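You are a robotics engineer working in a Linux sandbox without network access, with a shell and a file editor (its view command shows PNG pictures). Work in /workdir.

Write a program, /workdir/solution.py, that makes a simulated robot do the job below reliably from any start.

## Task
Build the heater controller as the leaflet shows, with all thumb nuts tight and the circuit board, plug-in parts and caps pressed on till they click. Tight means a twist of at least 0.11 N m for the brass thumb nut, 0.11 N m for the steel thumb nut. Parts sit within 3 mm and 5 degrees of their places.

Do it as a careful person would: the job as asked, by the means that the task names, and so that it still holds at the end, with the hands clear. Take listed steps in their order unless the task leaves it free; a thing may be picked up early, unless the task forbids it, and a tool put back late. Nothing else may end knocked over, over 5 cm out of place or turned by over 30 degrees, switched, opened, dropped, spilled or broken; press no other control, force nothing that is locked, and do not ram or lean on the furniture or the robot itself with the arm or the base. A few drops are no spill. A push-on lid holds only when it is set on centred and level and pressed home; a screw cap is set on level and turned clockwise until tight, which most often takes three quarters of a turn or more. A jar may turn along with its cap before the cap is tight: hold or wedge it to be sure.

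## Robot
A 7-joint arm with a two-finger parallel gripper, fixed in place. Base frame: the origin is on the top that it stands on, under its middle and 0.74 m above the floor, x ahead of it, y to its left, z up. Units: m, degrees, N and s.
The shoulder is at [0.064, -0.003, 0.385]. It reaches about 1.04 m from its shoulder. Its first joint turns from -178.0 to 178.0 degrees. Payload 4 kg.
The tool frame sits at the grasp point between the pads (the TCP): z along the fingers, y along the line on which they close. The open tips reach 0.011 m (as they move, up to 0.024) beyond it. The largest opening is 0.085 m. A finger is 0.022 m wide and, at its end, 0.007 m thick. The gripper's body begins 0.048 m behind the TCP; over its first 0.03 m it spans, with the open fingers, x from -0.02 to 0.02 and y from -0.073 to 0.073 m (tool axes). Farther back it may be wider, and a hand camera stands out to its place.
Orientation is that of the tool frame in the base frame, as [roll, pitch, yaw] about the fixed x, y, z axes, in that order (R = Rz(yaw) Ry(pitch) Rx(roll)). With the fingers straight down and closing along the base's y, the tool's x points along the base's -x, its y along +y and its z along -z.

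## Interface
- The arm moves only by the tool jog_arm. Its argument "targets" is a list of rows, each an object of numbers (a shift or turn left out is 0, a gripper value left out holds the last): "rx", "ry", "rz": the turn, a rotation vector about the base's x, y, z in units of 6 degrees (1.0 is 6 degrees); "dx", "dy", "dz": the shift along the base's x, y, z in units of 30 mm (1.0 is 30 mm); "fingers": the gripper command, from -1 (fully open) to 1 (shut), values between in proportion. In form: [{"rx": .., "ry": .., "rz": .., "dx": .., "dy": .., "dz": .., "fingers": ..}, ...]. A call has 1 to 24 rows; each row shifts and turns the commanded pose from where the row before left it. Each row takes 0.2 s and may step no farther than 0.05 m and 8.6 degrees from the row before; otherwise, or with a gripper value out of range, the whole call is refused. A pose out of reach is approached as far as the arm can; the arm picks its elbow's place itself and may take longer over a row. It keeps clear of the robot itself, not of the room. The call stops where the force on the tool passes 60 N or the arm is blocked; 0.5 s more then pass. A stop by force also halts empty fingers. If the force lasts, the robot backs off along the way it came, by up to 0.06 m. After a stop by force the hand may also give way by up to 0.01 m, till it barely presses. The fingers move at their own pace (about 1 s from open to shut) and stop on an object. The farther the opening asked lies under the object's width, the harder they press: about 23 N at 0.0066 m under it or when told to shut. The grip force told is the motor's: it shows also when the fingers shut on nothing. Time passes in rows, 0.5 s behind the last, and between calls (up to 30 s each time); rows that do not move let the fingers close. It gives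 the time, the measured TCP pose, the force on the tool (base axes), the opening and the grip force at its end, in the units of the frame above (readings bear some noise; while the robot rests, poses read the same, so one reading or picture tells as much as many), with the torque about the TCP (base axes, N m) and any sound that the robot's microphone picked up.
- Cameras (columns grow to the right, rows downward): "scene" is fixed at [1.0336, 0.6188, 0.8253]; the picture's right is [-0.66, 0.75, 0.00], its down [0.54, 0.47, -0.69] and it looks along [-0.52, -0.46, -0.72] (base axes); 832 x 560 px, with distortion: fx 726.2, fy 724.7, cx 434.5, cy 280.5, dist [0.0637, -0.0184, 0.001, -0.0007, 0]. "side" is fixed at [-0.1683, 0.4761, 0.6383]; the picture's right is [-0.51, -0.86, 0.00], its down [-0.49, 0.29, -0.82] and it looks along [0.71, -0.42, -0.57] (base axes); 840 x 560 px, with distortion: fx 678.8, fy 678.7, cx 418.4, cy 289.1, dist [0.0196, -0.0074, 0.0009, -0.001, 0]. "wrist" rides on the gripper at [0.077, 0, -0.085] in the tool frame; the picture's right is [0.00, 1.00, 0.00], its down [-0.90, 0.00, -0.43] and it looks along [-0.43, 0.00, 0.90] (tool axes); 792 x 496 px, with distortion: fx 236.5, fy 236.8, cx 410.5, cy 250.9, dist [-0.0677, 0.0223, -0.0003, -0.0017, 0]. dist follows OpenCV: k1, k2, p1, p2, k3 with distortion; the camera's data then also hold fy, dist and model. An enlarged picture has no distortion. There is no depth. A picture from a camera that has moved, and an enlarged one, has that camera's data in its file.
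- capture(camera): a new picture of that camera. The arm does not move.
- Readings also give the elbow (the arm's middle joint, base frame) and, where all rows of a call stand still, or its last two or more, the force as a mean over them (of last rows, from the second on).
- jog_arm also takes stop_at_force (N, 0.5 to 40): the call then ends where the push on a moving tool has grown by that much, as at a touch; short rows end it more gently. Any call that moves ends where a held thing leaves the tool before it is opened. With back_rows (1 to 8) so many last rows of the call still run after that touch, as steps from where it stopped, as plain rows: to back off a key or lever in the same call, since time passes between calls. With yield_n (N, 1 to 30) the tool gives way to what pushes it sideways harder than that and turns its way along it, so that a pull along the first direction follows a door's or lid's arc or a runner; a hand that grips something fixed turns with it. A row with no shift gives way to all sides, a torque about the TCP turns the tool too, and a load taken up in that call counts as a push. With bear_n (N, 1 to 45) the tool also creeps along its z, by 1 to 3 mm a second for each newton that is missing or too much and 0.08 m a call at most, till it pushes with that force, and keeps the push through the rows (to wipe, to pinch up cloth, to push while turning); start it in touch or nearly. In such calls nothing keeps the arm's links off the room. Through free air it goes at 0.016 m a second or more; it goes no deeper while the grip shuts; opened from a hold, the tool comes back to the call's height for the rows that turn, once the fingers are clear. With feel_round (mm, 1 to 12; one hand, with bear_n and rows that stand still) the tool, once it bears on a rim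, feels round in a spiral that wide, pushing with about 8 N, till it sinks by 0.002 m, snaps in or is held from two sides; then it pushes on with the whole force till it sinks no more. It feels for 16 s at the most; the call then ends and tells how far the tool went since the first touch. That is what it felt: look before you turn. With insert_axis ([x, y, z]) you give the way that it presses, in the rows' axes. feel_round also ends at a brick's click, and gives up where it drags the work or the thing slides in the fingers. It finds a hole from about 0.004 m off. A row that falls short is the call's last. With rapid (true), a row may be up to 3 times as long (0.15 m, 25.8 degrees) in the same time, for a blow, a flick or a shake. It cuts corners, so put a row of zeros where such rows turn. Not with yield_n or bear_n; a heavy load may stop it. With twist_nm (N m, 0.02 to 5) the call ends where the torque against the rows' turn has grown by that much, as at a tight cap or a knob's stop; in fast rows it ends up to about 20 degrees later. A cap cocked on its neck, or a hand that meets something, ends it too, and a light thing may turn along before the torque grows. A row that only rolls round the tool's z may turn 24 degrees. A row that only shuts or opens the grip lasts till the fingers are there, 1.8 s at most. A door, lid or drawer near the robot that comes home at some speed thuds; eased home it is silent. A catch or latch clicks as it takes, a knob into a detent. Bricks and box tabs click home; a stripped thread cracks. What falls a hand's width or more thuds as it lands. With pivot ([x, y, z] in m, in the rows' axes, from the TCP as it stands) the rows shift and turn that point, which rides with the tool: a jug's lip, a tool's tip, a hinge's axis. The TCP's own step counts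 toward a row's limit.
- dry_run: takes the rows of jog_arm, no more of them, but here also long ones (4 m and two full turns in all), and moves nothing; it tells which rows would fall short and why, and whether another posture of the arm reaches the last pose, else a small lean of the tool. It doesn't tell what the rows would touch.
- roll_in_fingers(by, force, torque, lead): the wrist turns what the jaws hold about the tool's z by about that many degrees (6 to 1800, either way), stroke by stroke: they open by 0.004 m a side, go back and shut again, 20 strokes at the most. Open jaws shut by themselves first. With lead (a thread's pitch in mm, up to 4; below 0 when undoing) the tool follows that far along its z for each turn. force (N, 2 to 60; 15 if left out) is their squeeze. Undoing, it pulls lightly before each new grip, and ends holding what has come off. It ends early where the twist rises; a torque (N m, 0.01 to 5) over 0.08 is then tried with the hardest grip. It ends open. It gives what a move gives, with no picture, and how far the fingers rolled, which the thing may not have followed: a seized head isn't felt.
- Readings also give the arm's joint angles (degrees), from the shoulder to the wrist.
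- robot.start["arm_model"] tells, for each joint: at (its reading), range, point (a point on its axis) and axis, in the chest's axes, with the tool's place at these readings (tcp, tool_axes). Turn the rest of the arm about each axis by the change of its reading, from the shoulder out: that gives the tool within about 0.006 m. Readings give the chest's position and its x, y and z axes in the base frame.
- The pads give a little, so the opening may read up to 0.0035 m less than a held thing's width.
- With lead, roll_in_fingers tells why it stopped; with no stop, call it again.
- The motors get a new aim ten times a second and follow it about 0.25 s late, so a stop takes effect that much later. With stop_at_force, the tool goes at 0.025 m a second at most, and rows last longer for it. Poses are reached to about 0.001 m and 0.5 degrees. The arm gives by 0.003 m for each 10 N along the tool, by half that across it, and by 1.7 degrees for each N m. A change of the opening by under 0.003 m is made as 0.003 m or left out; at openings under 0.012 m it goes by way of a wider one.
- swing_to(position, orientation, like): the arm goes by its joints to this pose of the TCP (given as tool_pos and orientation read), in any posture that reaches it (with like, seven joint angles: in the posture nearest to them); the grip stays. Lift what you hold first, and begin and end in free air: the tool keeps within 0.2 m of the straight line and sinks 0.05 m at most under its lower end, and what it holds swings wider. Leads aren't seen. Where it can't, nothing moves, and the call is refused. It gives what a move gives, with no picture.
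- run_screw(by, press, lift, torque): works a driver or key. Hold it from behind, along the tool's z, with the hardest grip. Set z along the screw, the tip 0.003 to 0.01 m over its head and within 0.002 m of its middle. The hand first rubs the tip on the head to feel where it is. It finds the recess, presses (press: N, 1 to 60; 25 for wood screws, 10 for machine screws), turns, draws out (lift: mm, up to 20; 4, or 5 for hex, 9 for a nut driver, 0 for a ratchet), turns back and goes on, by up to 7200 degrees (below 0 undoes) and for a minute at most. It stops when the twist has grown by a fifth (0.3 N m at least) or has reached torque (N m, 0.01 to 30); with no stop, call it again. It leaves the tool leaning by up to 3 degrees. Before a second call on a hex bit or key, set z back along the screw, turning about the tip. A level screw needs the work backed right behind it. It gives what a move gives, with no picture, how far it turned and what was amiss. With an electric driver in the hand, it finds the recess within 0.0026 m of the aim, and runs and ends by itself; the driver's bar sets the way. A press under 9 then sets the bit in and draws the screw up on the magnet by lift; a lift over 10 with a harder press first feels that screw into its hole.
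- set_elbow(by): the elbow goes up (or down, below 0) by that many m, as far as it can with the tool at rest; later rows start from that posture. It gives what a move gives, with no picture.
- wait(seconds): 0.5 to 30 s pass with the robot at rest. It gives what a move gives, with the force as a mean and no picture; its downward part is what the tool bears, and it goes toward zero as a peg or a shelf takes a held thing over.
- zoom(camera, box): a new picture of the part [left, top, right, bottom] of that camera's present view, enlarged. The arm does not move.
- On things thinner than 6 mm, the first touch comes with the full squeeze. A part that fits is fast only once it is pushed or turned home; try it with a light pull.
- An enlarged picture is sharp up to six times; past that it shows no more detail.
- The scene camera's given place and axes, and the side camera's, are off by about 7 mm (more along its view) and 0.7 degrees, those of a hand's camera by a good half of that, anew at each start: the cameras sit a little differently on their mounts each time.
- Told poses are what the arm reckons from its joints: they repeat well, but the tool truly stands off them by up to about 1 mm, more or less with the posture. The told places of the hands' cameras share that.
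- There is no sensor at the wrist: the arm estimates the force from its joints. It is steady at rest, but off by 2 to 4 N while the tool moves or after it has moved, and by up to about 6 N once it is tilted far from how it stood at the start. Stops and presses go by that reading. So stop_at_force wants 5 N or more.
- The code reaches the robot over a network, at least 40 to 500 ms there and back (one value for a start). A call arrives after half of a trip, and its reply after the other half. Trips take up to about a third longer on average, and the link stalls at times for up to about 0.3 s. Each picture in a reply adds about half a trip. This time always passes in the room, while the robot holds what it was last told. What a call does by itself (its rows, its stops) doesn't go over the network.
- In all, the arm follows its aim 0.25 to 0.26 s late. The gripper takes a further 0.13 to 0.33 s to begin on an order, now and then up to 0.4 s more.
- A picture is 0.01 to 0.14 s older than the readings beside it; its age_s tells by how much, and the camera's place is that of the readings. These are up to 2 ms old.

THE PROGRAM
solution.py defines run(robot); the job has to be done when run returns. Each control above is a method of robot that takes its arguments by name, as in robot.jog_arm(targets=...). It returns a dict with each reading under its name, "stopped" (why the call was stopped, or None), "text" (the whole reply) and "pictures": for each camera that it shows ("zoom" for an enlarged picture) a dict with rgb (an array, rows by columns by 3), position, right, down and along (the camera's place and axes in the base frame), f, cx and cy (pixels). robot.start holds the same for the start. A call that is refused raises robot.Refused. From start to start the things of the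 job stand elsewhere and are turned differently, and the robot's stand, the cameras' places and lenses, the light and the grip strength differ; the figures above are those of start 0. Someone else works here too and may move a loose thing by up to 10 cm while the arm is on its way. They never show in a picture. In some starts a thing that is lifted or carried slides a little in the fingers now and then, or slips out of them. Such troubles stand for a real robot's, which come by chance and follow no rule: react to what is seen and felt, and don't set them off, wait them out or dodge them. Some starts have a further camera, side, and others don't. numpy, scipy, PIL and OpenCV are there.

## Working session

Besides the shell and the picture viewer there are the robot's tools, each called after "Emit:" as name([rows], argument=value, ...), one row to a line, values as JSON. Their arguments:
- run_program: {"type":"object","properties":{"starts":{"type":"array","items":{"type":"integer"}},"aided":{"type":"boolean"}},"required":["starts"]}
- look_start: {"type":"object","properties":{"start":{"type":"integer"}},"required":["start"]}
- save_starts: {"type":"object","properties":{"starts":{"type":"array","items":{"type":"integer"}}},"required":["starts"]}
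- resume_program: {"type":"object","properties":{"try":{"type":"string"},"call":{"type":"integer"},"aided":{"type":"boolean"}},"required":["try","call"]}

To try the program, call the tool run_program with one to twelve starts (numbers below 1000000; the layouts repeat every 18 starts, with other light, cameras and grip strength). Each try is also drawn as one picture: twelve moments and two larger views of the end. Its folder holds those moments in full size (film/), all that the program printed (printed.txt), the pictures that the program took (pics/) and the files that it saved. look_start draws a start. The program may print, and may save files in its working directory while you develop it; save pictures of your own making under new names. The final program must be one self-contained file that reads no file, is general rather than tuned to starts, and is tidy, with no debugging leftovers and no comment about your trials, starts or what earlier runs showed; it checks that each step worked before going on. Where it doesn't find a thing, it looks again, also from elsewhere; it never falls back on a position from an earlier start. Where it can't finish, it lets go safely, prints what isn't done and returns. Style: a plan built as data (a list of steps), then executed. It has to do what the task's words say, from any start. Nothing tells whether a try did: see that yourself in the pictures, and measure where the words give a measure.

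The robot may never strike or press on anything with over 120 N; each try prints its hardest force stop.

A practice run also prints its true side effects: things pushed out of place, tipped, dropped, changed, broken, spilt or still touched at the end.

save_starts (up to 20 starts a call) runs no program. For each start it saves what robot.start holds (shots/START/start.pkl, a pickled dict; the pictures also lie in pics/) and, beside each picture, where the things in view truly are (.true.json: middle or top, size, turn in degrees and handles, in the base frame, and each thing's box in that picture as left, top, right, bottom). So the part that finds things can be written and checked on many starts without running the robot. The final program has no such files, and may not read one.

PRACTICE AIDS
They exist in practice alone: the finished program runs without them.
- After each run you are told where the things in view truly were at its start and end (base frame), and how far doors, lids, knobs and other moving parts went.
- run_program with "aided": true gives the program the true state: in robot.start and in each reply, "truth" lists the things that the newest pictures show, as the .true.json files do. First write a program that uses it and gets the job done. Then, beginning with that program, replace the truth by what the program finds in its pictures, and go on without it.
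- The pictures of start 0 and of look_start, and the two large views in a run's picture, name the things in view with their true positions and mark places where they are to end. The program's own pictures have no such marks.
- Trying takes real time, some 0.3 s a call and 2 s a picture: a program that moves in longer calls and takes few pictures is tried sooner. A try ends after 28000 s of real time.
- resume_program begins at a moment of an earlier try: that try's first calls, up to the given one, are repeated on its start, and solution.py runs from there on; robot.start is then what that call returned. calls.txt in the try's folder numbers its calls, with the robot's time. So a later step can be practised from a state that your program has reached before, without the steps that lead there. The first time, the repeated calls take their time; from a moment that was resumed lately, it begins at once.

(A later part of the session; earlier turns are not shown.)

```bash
                views, others = self.close_ups(feet), self.obstacles(feet)
                turned = [feet.pose @ turn("z", yaw) for yaw in np.arange(-2, 2.1, 0.5)]
                seen = Body(feet.shape, search(views, feet.shape, turned, grid(0.007, 0.0005), 0.001, others)[0][1])
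                if refine(views, seen, spread(1, 0.3, 0.1, 0.5), others, 0.001) > 0.35:
                    feet.pose = seen.pose
''')

# ---- grasps
sub(R,'''SPARE = 0.7 * MM            # the least gap that is planned between the hand and other things
''','''SPARE = 0.7 * MM            # the least gap that is planned between the hand and other things
STEEP = -0.45               # the fingers' z in the base frame at which they slant too much to take a part
''')
sub(R,'''        self.place, self.arm, self.reached = place, place.arm, {}
''','''        self.place, self.arm, self.reached, self.missed = place, place.arm, {}, []

    def surroundings(self, part):
        """What the hand must keep clear of. To get at a panel's thin edges its tips may brush the bench."""
        bench = self.place.bench
        sunk = Body(bench.shape, shift(z=-0.002 * part.kind.is_panel) @ bench.pose)
        return self.place.obstacles(part, bench) + [sunk]

    def reluctance(self, tool):
        """A cost for closing the fingers much as they were closed in vain before."""
        return 25 * sum(apart(tool, other)[0] < 0.01 and abs(tool[:3, 1] @ other[:3, 1]) > 0.9 for other in self.missed)
''')
sub(R,"self.arm.posture(way) if tool[2, 2] < -0.45 else","self.arm.posture(way) if tool[2, 2] < 0.1 else")
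sub(R,'''        best, ways, here = (np.inf, None, None), [], self.place.obstacles(part)
        for pinch, tilt in itertools.product(part.kind.pinches, range(-180, 180, 5)):
            plain = grasp_at(pinch, tilt)
            if (pose @ plain.pose)[2, 2] < -0.45:
                ways.append((allowed(plain) + self.slant(pose @ plain.pose), plain, pinch, tilt))
        for least, plain, pinch, tilt in sorted(ways, key=lambda way: way[0]):
            strain = self.reach(pose @ plain.pose)[0] if least < best[0] else np.inf
''','''        best, ways, here = (np.inf, None, None), [], self.surroundings(part)
        for pinch, tilt in itertools.product(part.kind.pinches, range(-180, 180, 5)):
            plain = grasp_at(pinch, tilt)
            if (pose @ plain.pose)[2, 2] < STEEP and abs(tilt) <= pinch.most_tilt:
                ways.append((allowed(plain) + self.slant(pose @ plain.pose), plain, pinch, tilt))
        for least, plain, pinch, tilt in sorted(ways, key=lambda way: way[0]):
            tool = pose @ plain.pose
            strain = self.reach(tool)[0] + self.reluctance(tool) if least < best[0] else np.inf
''')
sub(R,"self.room(grasp, pose, self.place.obstacles(part), -SPARE if part.held else SPARE)","self.room(grasp, pose, self.surroundings(part), -SPARE if part.held else SPARE)")
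between(R,'''        gaps = np.min([body.shape.distance(apply(inverse(body.pose), spots))''','''        return spots[merit''','''        others = place.obstacles(part, place.bench)
        free = gaps(spots, others) - part.shape.radius
        tall = gaps(spots + 0.04 * UP, [body for body in others if body.shape.half[2] > 0.02])
        span = np.linalg.norm(spots[:, :2] - self.arm.shoulder[:2], axis=1)
        merit = np.minimum(free, 0.035) + 0.3 * np.minimum(tall, 0.11) - 0.5 * np.maximum(abs(span - 0.5) - 0.13, 0)
''')
sub(R,"if np.linalg.norm(up) < 0.5 or len(part.kind.rests) == 1:","if np.linalg.norm(up) < 0.5 or not part.kind.is_small:")
between(R,'    def aims(self, part',None,'''    def on_end(self, part, seating):
        """Poses of a panel that stands on its end in an empty foot, each with the cost of seating it from there."""
        poses, loose = [], [other for other in self.place.parts if other in self.place.obstacles(part)]
        for feet in self.place.empty_feet(part):
            for x in np.unique(feet.shape.solids[:, 0]):
                stood = feet.pose @ shift(x, 0, part.shape.half[0]) @ turn("y", 90) @ shift(*-part.shape.middle)
                if gaps(apply(stood, part.shape.edges[:, :3]), loose).min() > 0.003:
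                    costs = [min(self.best_grasp(part, stood @ flip, *seating)[0], 200) for flip in FLIPS]
                    known = part.oriented and part.kind.mark
                    poses += [(cost if known else np.mean(costs), stood @ flip) for cost, flip in zip(costs, FLIPS)]
        return sorted(poses, key=lambda each: each[0])

    def aims(self, part, step, seats):
        """What may be done with the part, the most useful first: seat it, stand it up somewhere, lay it in the open.

        Each aim is a cost for a way to hold the part and a function that gives poses to let go of it in.
        """
        seating = (lambda grasp: 0.3 * grasp.tilt if step.suits(grasp) else np.inf,
                   lambda grasp: [(0.0, seat) for seat in seats])
        if part.kind.is_panel:
            stands = cache(lambda: self.on_end(part, seating))
            return [seating if part.oriented else (lambda grasp: np.inf, None), (lambda grasp: 0, lambda _: stands())]
        spot = self.free_spot(part)
        sides = self.open_sides(part, spot)
        return [seating, (lambda grasp: 0.1 * grasp.tilt, lambda grasp: self.upright_at(part, grasp, spot)),
                (lambda grasp: 0, lambda grasp: self.lying_at(part, grasp, spot, sides))]

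    def choose(self, part, aims):
        """The best grasp for the first of the aims that has one: (grasp, access), or None."""
        for aim in aims:
            _, grasp, access = min((self.best_grasp(part, pose, *aim) for pose in part.guises), key=lambda way: way[0])
            if grasp:
                return grasp, access
        return None

    def pulls(self, part):
        """The shifts along the bench that are free for a part, those that take it most into the open first."""
        place, found = self.place, []
        rim = apply(part.pose, part.shape.edges[::3, :3]) + 0.002 * UP
        least = min(gaps(rim, place.obstacles(part)).min(), 0) - MM
        for yaw in range(0, 360, 15):
            for length in np.arange(0.005, 0.08, 0.005):
                pull = length * turn("z", yaw)[:3, 0]
                to_brink = np.min(np.array(TABLE_HIGH) * MM - apply(inverse(place.bench.pose), part.middle + pull)[:2])
                if gaps(rim + pull, place.obstacles(part)).min() < least or to_brink < 0.008:
                    break
                openness = np.minimum(gaps(rim + pull, place.obstacles(part, place.bench)), 0.025).mean()
                found.append((0.03 * length - openness, pull))
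        return [pull for _, pull in sorted(found, key=lambda each: each[0])]

    def way_out(self, part):
        """How to drag a hemmed-in part with the shut fingers: the tool's pose on top of it, its joints and the pull."""
        others, column = self.surroundings(part), part.middle + np.arange(0.03, -0.005, -0.5 * MM)[:, None] * UP
        top = column[np.argmax(gaps(column, [part]) < 0)]
        for pull, tilt, yaw in itertools.product(self.pulls(part)[:30], (0, 20, -20), self.place.outward(top)):
            tool = shift(*top) @ hand_down(yaw, tilt) @ shift(z=-tip_reach(0) - 0.011 * np.sin(np.radians(abs(tilt))))
            swept = np.vstack([moved(shift(*step) @ tool, hand_balls(0)) for step in (0.03 * UP, 0 * UP, pull / 2, pull)])
            if clearance(swept, others) > SPARE and self.reach(tool)[0] < np.inf:
                return tool, self.reach(tool)[1], pull
        raise Trouble(f"there is no way to take the {part.name}")
''')

# ---- skills
sub(K,"ATTEMPTS = 6","ATTEMPTS = 10")
sub(K,'''            self.let_go(part, access.opening)
            raise Trouble(f"the {part.name} was not gripped")''','''            self.planner.missed.append(goal)
            self.let_go(part, access.opening)
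            raise Trouble(f"the {part.name} was not gripped")''')
sub(K,"            part.pose = shift(z=self.place.level + part.shape.half.min() - part.middle[2]) @ part.pose\n",
"            part.pose[2, 3] = self.place.level + part.kind.perch * MM - part.shape.lowest(part.pose[2, :3])\n")
between(K,'    def see_held(','    def hover(','''    def see_held(self, part, overviews=(), leeway=0.5 * MM):
        """Measures how the part sits in the fingers, and tells if it showed. Past leeway, it has slid or swung."""
        if not self.still_held(part):
            raise Trouble(f"the {part.name} has slipped out")
        hand, before, firm = self.hand, part.pose, np.r_[np.array([1.0, 0.2, 0.3]) * MM, np.radians([0.5, 2.0, 0.5])]
        views = [hand.look(apply(hand.tool, part.corners), 0.012), *overviews]
        score = refine(views, part, firm, [], 0.002)
        pivot = shift(z=tip_reach(hand.width) - 0.007)
        swung = [pivot @ turn("y", angle) @ inverse(pivot) @ before for angle in np.r_[-40:-10:2, -10:10, 10:41:2]]
        slides = np.arange(-10, 16, 0.25)[:, None] * MM * unit(-hand.tool[2, :3] * (1, 0, 1))
        slides = np.vstack([slides, lattice(np.arange(-8, 8.1, 0.8), [0], np.arange(-8, 12, 0.8)) * MM])
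        found = search(views, part.shape, swung, slides, 0.5 * MM, held=True)[:4]
        bodies = [Body(part.shape, pose, held=True) for _, pose in found]
        scores = [refine(views, body, firm / 2, [], 0.001) for body in bodies]
        if not overviews:       # a lone view tells little of the distance along its line of sight
            sight = unit(part.middle - hand.mount[:3, 3])
            scores = [each - 15 * abs((body.middle - part.middle) @ sight) for each, body in zip(scores, bodies)]
        if max(scores) > score + (0.06 if apart(part.pose, before)[0] < leeway else 0.0):
            score, part.pose = max(scores), bodies[int(np.argmax(scores))].pose
        if match(views[:1], part)[0] < 0.3:
            part.pose = before
            return False
        part.score, self.grasp.pose = max(score, 0.5), inverse(part.pose)
        return True

''')
between(K,'    def set_down(','    def align(','''    def set_down(self, part, access):
        """Leaves the held part on the bench. If it meets something too high up, tries a little to either side."""
        hand = self.hand
        self.hover(access, self.grasp, 0.04)
        self.see_held(part)
        for aside in (0, 0, 1.5, -1.5, 3, -3, 4.5, -4.5, 0):
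            goal = access.place @ shift(y=aside * MM) @ self.grasp.pose
            hand.move(shift(z=0.02) @ goal, 0.012)
            hand.move(shift(z=-0.7 * MM) @ goal, 0.003, stop_at_force=7)
            if hand.tool[2, 3] < goal[2, 3] + 0.007 or not self.still_held(part):
                break
        self.let_go(part, access.opening)

    def first_access(self, part, aims):
        """The first of the aims that can be met with the part as it is held: (rank, access)."""
        for rank, (allowed, targets) in enumerate(aims):
            if allowed(self.grasp) < np.inf:
                access = self.planner.best_access(part, self.grasp, targets(self.grasp))
                if access.cost < np.inf:
                    return rank, access
        return len(aims), self.origin

    def drag(self, part):
        """Draws a part that the fingers can't get round into the open, by pressing lightly on its top."""
        hand, (tool, angles, pull) = self.hand, self.planner.way_out(part)
        hand.grip(0)
        self.hover(Access(0.0, tool, angles), Grasp(IDENTITY, 0.0), 0.03)
        hand.rise(-0.045, 0.003, stop_at_force=6)
        hand.move(shift(*pull) @ hand.aim, 0.004, bear_n=6)
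        hand.rise(0.03)
        part.pose = shift(*pull) @ part.pose

    def pick_up(self, part, step, seats):
        """Finds the part and takes it for the most useful aim that can be met. Gives the aims."""
        place, planner = self.place, self.planner
        for _ in range(4):
            place.locate(part)
            if part.kind.is_panel and not (part.oriented and min(map(lean, part.guises)) < 15):
                place.measure_feet(part)
            aims = planner.aims(part, step, seats)
            if choice := planner.choose(part, aims):
                part.pose = choice[1].place
                self.take(part, *choice)
                self.lift(part)
                self.see_held(part, leeway=1.3 * MM)
                return aims
            if not place.check_neighbours(part):
                self.drag(part)
        raise Trouble(f"there is no way to take the {part.name}")

    def fetch(self, part, step, seats):
        """Gets the part into the hand in a grasp that suits its seat, regrasping as needed."""
        for _ in range(5):
            aims = self.planner.aims(part, step, seats) if part.held else self.pick_up(part, step, seats)
            rank, access = self.first_access(part, aims)
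            if rank == 0:
                return access
            self.set_down(part, access)
        raise Trouble(f"the {part.name} won't come upright")

''')
sub(K,'''            self.see_held(part, overviews)
''','''            if not self.see_held(part, overviews):
                raise Trouble(f"the {part.name} can't be made out in the fingers")
''')
sub(K,"self.see_held(part, [])","self.see_held(part)")
between(K,'    def recover(',None,'''    def recover(self, part, afresh):
        """Gets the hand back into free air after a trouble; to begin afresh, puts the part back where it was."""
        with suppress(Trouble):
            if not self.still_held(part):
                self.hand.rise(0.03)
                return
            self.lift(part)
            if afresh:
                self.set_down(part, self.origin)

    def fit_part(self, part, step):
        """Does one step of the plan and tells whether it worked."""
        receiver = next((other for other in self.place.parts if other.name == step.onto), self.place.chassis)
        fasten, access = {"lay": self.lay, "press": self.press, "screw": self.screw}[step.fastening], None
        for attempt in range(ATTEMPTS):
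            try:
                if not part.started:
                    access = self.fetch(part, step, step.seats(receiver))
                    self.put_in(part, step, receiver, access)
                part.started = False
                fast = fasten(part, access)
                if not self.check(part, step, receiver, access):
                    raise Trouble(f"the {part.name} does not sit right")
                if not fast:
                    raise Trouble(f"the {part.name} is not fast yet")
                part.seated = True
                return True
            except Trouble as trouble:
                print(f"Trouble: {trouble}.")
                self.recover(part, afresh=attempt % 2 == 1)
        return False

    def withdraw(self):
        """Puts down whatever is still in the fingers and takes the hand clear."""
        part = self.place.held
        with suppress(Trouble):
            if part and self.still_held(part):
                self.set_down(part, self.origin)
        with suppress(Trouble):
            if part and self.still_held(part):
                self.hand.rise(self.place.level - self.hand.tool[2, 3], 0.005, stop_at_force=6)
                self.let_go(part, self.origin.opening)
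            self.hand.rise(0.08)
''')
E
sed -i "s/def rr(self,part,\*a):/def rr(self,part,*a,**k):/; s/return rc(self,part,\*a)/return rc(self,part,*a,**k)/" dev/hook.py
python3 - <<'E'
p='/workdir/dev/hook.py'; s=open(p).read()
s=s.replace("f'{r} {pp(p)} lean {lean(p.pose):.0f}')","f'{r} {p.score:.2f} {pp(p)} lean {lean(p.pose):.0f} or {p.oriented}')")
s=s.replace("w.fixtures.append(Body(sh,p))\n","w.fixtures.append(Body(sh,p)); w.feet+=w.fixtures[-1:]*(len(so)==4)\n")
s=s.replace("not in('best_fit','find_panels','see_held','<listcomp>','check')","not in('best_fit','find_panels','see_held','<listcomp>','check','find_fallen','settle','find_mark')")
s=s.replace("traced(Fitter,'set_down');","traced(Fitter,'drag'); traced(Planner,'way_out',lambda s,r,p:f'{fmt(inverse(WP[0].bench.pose)@r[0])} pull {np.round(r[2]@WP[0].bench.pose[:3,:3]*1e3)}'); traced(Planner,'on_end',lambda s,r,*a:' '.join('%.0f'%c for c,_ in r)); traced(_Workplace0,'sifted',lambda s,r,v,k,f:' '.join(fmt(inverse(WP[0].bench.pose)@p) for p in r[:3]))\ntraced(Fitter,'set_down',lambda s,r,p,a:fmt(inverse(WP[0].bench.pose)@a.place));").replace("traced(_Workplace0","traced(Workplace")
s=s.replace("        log(f'== {name} {who} {_time.time()-t:.0f}s'","        if not (name=='best_grasp' and sys._getframe(1).f_code.co_name=='on_end'): log(f'== {name} {who} {_time.time()-t:.0f}s'")
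open(p,'w').write(s)
p='/workdir/dev/lib.py'; s=open(p).read()
s=s.replace("w.fixtures.append(Body(sh,p))\n","w.fixtures.append(Body(sh,p)); w.feet+=w.fixtures[-1:]*(len(so)==4)\n"); open(p,'w').write(s)
E
./build.sh dev/x_none.py; grep -n "held=\|best_fit(" src/35_finder.py | head; python3 -m pyflakes solution.py 2>&1 | head
```

```text
125:def best_fit(views, kind, poses, reach, others, tries):
148:    score, pose = best_fit(views, kind, poses, reach, others, 5)
153:            other = best_fit(views, kind, poses, 0.006 if kind.is_small else reach, others, 10)
python3.13: No module named pyflakes
```

```bash
cd /workdir && ls -la src dev && wc -l src/* && cat build.sh
```

```text
dev:
total 95348
drwxr-xr-x 2 agent agent    4096 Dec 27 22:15 .
drwxr-xr-x 9 agent agent    4096 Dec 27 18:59 ..
-rw-r--r-- 1 agent agent    2648 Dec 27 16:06 base.py
-rw-r--r-- 1 agent agent    1332 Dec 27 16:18 base_par.pkl
-rw-r--r-- 1 agent agent    1391 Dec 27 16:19 base_par2.pkl
-rw-r--r-- 1 agent agent     553 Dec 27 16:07 grid.py
-rw-r--r-- 1 agent agent    7156 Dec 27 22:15 hook.py
-rw-r--r-- 1 agent agent    3262 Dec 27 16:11 kin.py
-rwxr-xr-x 1 agent agent     351 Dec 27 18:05 lg.sh
-rw-r--r-- 1 agent agent    3148 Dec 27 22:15 lib.py
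-rw-r--r-- 1 agent agent 4076830 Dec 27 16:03 m0.png
-rw-r--r-- 1 agent agent 4386485 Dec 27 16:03 m12.png
-rw-r--r-- 1 agent agent 4197557 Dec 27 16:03 m6.png
-rw-r--r-- 1 agent agent    2397 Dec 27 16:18 m_base.py
-rw-r--r-- 1 agent agent     745 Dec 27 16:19 m_base2.py
-rw-r--r-- 1 agent agent    3455 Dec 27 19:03 m_caps.py
-rw-r--r-- 1 agent agent    4220 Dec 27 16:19 m_parts.py
-rw-r--r-- 1 agent agent    2916 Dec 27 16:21 m_small.py
-rw-r--r-- 1 agent agent    5677 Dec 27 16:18 meas.py
-rw-r--r-- 1 agent agent     664 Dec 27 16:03 mont.py
-rw-r--r-- 1 agent agent 1372062 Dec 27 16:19 ob0.png
-rw-r--r-- 1 agent agent 1290802 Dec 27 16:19 ob1.png
-rw-r--r-- 1 agent agent 1238926 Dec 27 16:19 ob10.png
-rw-r--r-- 1 agent agent 1389230 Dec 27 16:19 ob2.png
-rw-r--r-- 1 agent agent 1425303 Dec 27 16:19 ob3.png
-rw-r--r-- 1 agent agent 1511095 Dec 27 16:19 ob4.png
-rw-r--r-- 1 agent agent 1368150 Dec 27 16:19 ob5.png
-rw-r--r-- 1 agent agent 1220067 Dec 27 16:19 ob6.png
-rw-r--r-- 1 agent agent 1381653 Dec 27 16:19 ob7.png
-rw-r--r-- 1 agent agent 1295454 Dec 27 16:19 ob8.png
-rw-r--r-- 1 agent agent 1233003 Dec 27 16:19 ob9.png
-rw-r--r-- 1 agent agent 1253082 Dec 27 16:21 ocgr0.png
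-rw-r--r-- 1 agent agent 1276343 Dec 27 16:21 ocgr1.png
-rw-r--r-- 1 agent agent 1059874 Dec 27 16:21 ocgr2.png
-rw-r--r-- 1 agent agent 1195003 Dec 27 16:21 ocgr3.png
-rw-r--r-- 1 agent agent 1062275 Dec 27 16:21 ocgr4.png
-rw-r--r-- 1 agent agent 1248918 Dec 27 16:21 ocgr5.png
-rw-r--r-- 1 agent agent 1247784 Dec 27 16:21 ocn0.png
-rw-r--r-- 1 agent agent 1318830 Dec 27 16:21 ocn1.png
-rw-r--r-- 1 agent agent 1204671 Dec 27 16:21 ocn2.png
-rw-r--r-- 1 agent agent 1253674 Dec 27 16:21 ocn3.png
-rw-r--r-- 1 agent agent 1224373 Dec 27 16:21 ocn4.png
-rw-r--r-- 1 agent agent 1271694 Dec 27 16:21 ocn5.png
-rw-r--r-- 1 agent agent 1254094 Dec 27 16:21 oco0.png
-rw-r--r-- 1 agent agent 1342920 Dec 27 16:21 oco1.png
-rw-r--r-- 1 agent agent 1309079 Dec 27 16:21 oco2.png
-rw-r--r-- 1 agent agent 1293994 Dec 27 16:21 oco3.png
-rw-r--r-- 1 agent agent 1355648 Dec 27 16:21 oco4.png
-rw-r--r-- 1 agent agent 1296461 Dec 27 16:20 of0.png
-rw-r--r-- 1 agent agent 1324302 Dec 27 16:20 of1.png
-rw-r--r-- 1 agent agent 1302884 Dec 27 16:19 of18_0.png
-rw-r--r-- 1 agent agent 1318557 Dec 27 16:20 of2.png
-rw-r--r-- 1 agent agent 1303406 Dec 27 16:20 of3.png
-rw-r--r-- 1 agent agent 1317928 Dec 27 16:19 of40_0.png
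-rw-r--r-- 1 agent agent 1323688 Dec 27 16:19 of60_0.png
-rw-r--r-- 1 agent agent 1295840 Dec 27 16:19 of85_0.png
-rw-r--r-- 1 agent agent 1249917 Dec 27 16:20 og0.png
-rw-r--r-- 1 agent agent 1317966 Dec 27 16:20 og1.png
-rw-r--r-- 1 agent agent 1205562 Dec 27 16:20 og2.png
-rw-r--r-- 1 agent agent 1254204 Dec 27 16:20 og3.png
-rw-r--r-- 1 agent agent 1224978 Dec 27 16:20 og4.png
-rw-r--r-- 1 agent agent 1271646 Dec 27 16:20 og5.png
-rw-r--r-- 1 agent agent 1071821 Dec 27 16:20 oh0.png
-rw-r--r-- 1 agent agent 1207736 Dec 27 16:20 oh1.png
-rw-r--r-- 1 agent agent 1073998 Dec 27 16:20 oh2.png
-rw-r--r-- 1 agent agent 1303122 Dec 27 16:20 ol0.png
-rw-r--r-- 1 agent agent 1244744 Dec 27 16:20 ol1.png
-rw-r--r-- 1 agent agent 1290900 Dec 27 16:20 ol2.png
-rw-r--r-- 1 agent agent 1264306 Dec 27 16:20 ol3.png
-rw-r--r-- 1 agent agent 1256993 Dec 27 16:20 op0.png
-rw-r--r-- 1 agent agent 1330244 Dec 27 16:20 op1.png
-rw-r--r-- 1 agent agent 1212705 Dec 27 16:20 op2.png
-rw-r--r-- 1 agent agent 1260630 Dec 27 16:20 op3.png
-rw-r--r-- 1 agent agent 1309023 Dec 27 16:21 oq0.png
-rw-r--r-- 1 agent agent 1356820 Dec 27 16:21 oq1.png
-rw-r--r-- 1 agent agent 1326390 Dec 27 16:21 oq2.png
-rw-r--r-- 1 agent agent 1296789 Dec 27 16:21 oq3.png
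-rw-r--r-- 1 agent agent 1203996 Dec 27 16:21 oq4.png
-rw-r--r-- 1 agent agent 1230531 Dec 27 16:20 or0.png
-rw-r--r-- 1 agent agent 1178424 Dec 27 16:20 or1.png
-rw-r--r-- 1 agent agent 1251614 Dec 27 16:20 or2.png
-rw-r--r-- 1 agent agent 1064280 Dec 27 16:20 os0.png
-rw-r--r-- 1 agent agent 1149585 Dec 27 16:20 os1.png
-rw-r--r-- 1 agent agent 1124102 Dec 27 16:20 os2.png
-rw-r--r-- 1 agent agent    1275 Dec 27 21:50 ov.py
-rw-r--r-- 1 agent agent     400 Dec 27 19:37 resume.py
-rw-r--r-- 1 agent agent     524 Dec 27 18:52 show.py
-rwxr-xr-x 1 agent agent     361 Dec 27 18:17 sum.sh
-rw-r--r-- 1 agent agent    3743 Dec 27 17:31 surv0.pkl
-rw-r--r-- 1 agent agent    3743 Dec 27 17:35 surv1.pkl
-rw-r--r-- 1 agent agent    3743 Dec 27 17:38 surv10.pkl
-rw-r--r-- 1 agent agent    3743 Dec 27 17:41 surv11.pkl
-rw-r--r-- 1 agent agent    3743 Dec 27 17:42 surv13.pkl
-rw-r--r-- 1 agent agent    3743 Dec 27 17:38 surv2.pkl
-rw-r--r-- 1 agent agent    3743 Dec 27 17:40 surv3.pkl
-rw-r--r-- 1 agent agent    3743 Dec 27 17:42 surv4.pkl
-rw-r--r-- 1 agent agent    3743 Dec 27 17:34 surv8.pkl
-rw-r--r-- 1 agent agent    3743 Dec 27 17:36 surv9.pkl
-rw-r--r-- 1 agent agent 1442538 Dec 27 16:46 t.png
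-rw-r--r-- 1 agent agent    1017 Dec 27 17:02 t1.py
-rw-r--r-- 1 agent agent 2262989 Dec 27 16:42 t2.png
-rw-r--r-- 1 agent agent    1491 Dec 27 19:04 t_cap.py
-rw-r--r-- 1 agent agent     876 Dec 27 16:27 t_chassis.py
-rw-r--r-- 1 agent agent    1126 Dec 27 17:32 t_dbg.py
-rw-r--r-- 1 agent agent    1433 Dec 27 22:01 t_fallen.py
-rw-r--r-- 1 agent agent    2343 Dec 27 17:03 t_find.py
-rw-r--r-- 1 agent agent    1933 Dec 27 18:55 t_held.py
-rw-r--r-- 1 agent agent    1397 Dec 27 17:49 t_plan.py
-rw-r--r-- 1 agent agent     517 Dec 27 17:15 t_vent.py
-rw-r--r-- 1 agent agent    1984 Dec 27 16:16 tri.py
-rw-r--r-- 1 agent agent    2597 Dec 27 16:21 tri2.py
-rw-r--r-- 1 agent agent    1229 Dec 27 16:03 truth.py
-rw-r--r-- 1 agent agent    1224 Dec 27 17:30 x_a.py
-rw-r--r-- 1 agent agent     441 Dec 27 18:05 x_b.py
-rw-r--r-- 1 agent agent     288 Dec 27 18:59 x_caps.py
-rw-r--r-- 1 agent agent    1833 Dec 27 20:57 x_drop.py
-rw-r--r-- 1 agent agent       1 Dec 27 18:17 x_none.py
-rw-r--r-- 1 agent agent     210 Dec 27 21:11 x_noside.py
-rw-r--r-- 1 agent agent     188 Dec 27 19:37 x_some.py
-rw-r--r-- 1 agent agent    1521 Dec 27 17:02 x_survey.py
-rw-r--r-- 1 agent agent     896 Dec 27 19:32 x_sw.py

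src:
total 140
drwxr-xr-x 2 agent agent  4096 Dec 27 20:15 .
drwxr-xr-x 9 agent agent  4096 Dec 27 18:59 ..
-rw-r--r-- 1 agent agent  8755 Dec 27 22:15 10_geometry.py
-rw-r--r-- 1 agent agent 14434 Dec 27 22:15 20_models.py
-rw-r--r-- 1 agent agent 16191 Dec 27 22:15 30_vision.py
-rw-r--r-- 1 agent agent 12049 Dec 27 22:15 35_finder.py
-rw-r--r-- 1 agent agent 10647 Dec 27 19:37 40_arm.py
-rw-r--r-- 1 agent agent 22169 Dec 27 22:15 50_bench.py
-rw-r--r-- 1 agent agent 13504 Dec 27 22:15 60_grasps.py
-rw-r--r-- 1 agent agent 16579 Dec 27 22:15 70_skills.py
-rw-r--r-- 1 agent agent  2903 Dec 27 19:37 80_plan.py
   210 src/10_geometry.py
   293 src/20_models.py
   300 src/30_vision.py
   207 src/35_finder.py
   208 src/40_arm.py
   395 src/50_bench.py
   236 src/60_grasps.py
   318 src/70_skills.py
    59 src/80_plan.py
  2226 total
#!/bin/sh
# usage: build.sh [dev script]   (no argument = final file)
cd /workdir
if [ -z "$1" ]; then cat src/*.py > solution.py; else cat src/*.py dev/hook.py "$@" > solution.py; fi
python3 -m py_compile solution.py
```

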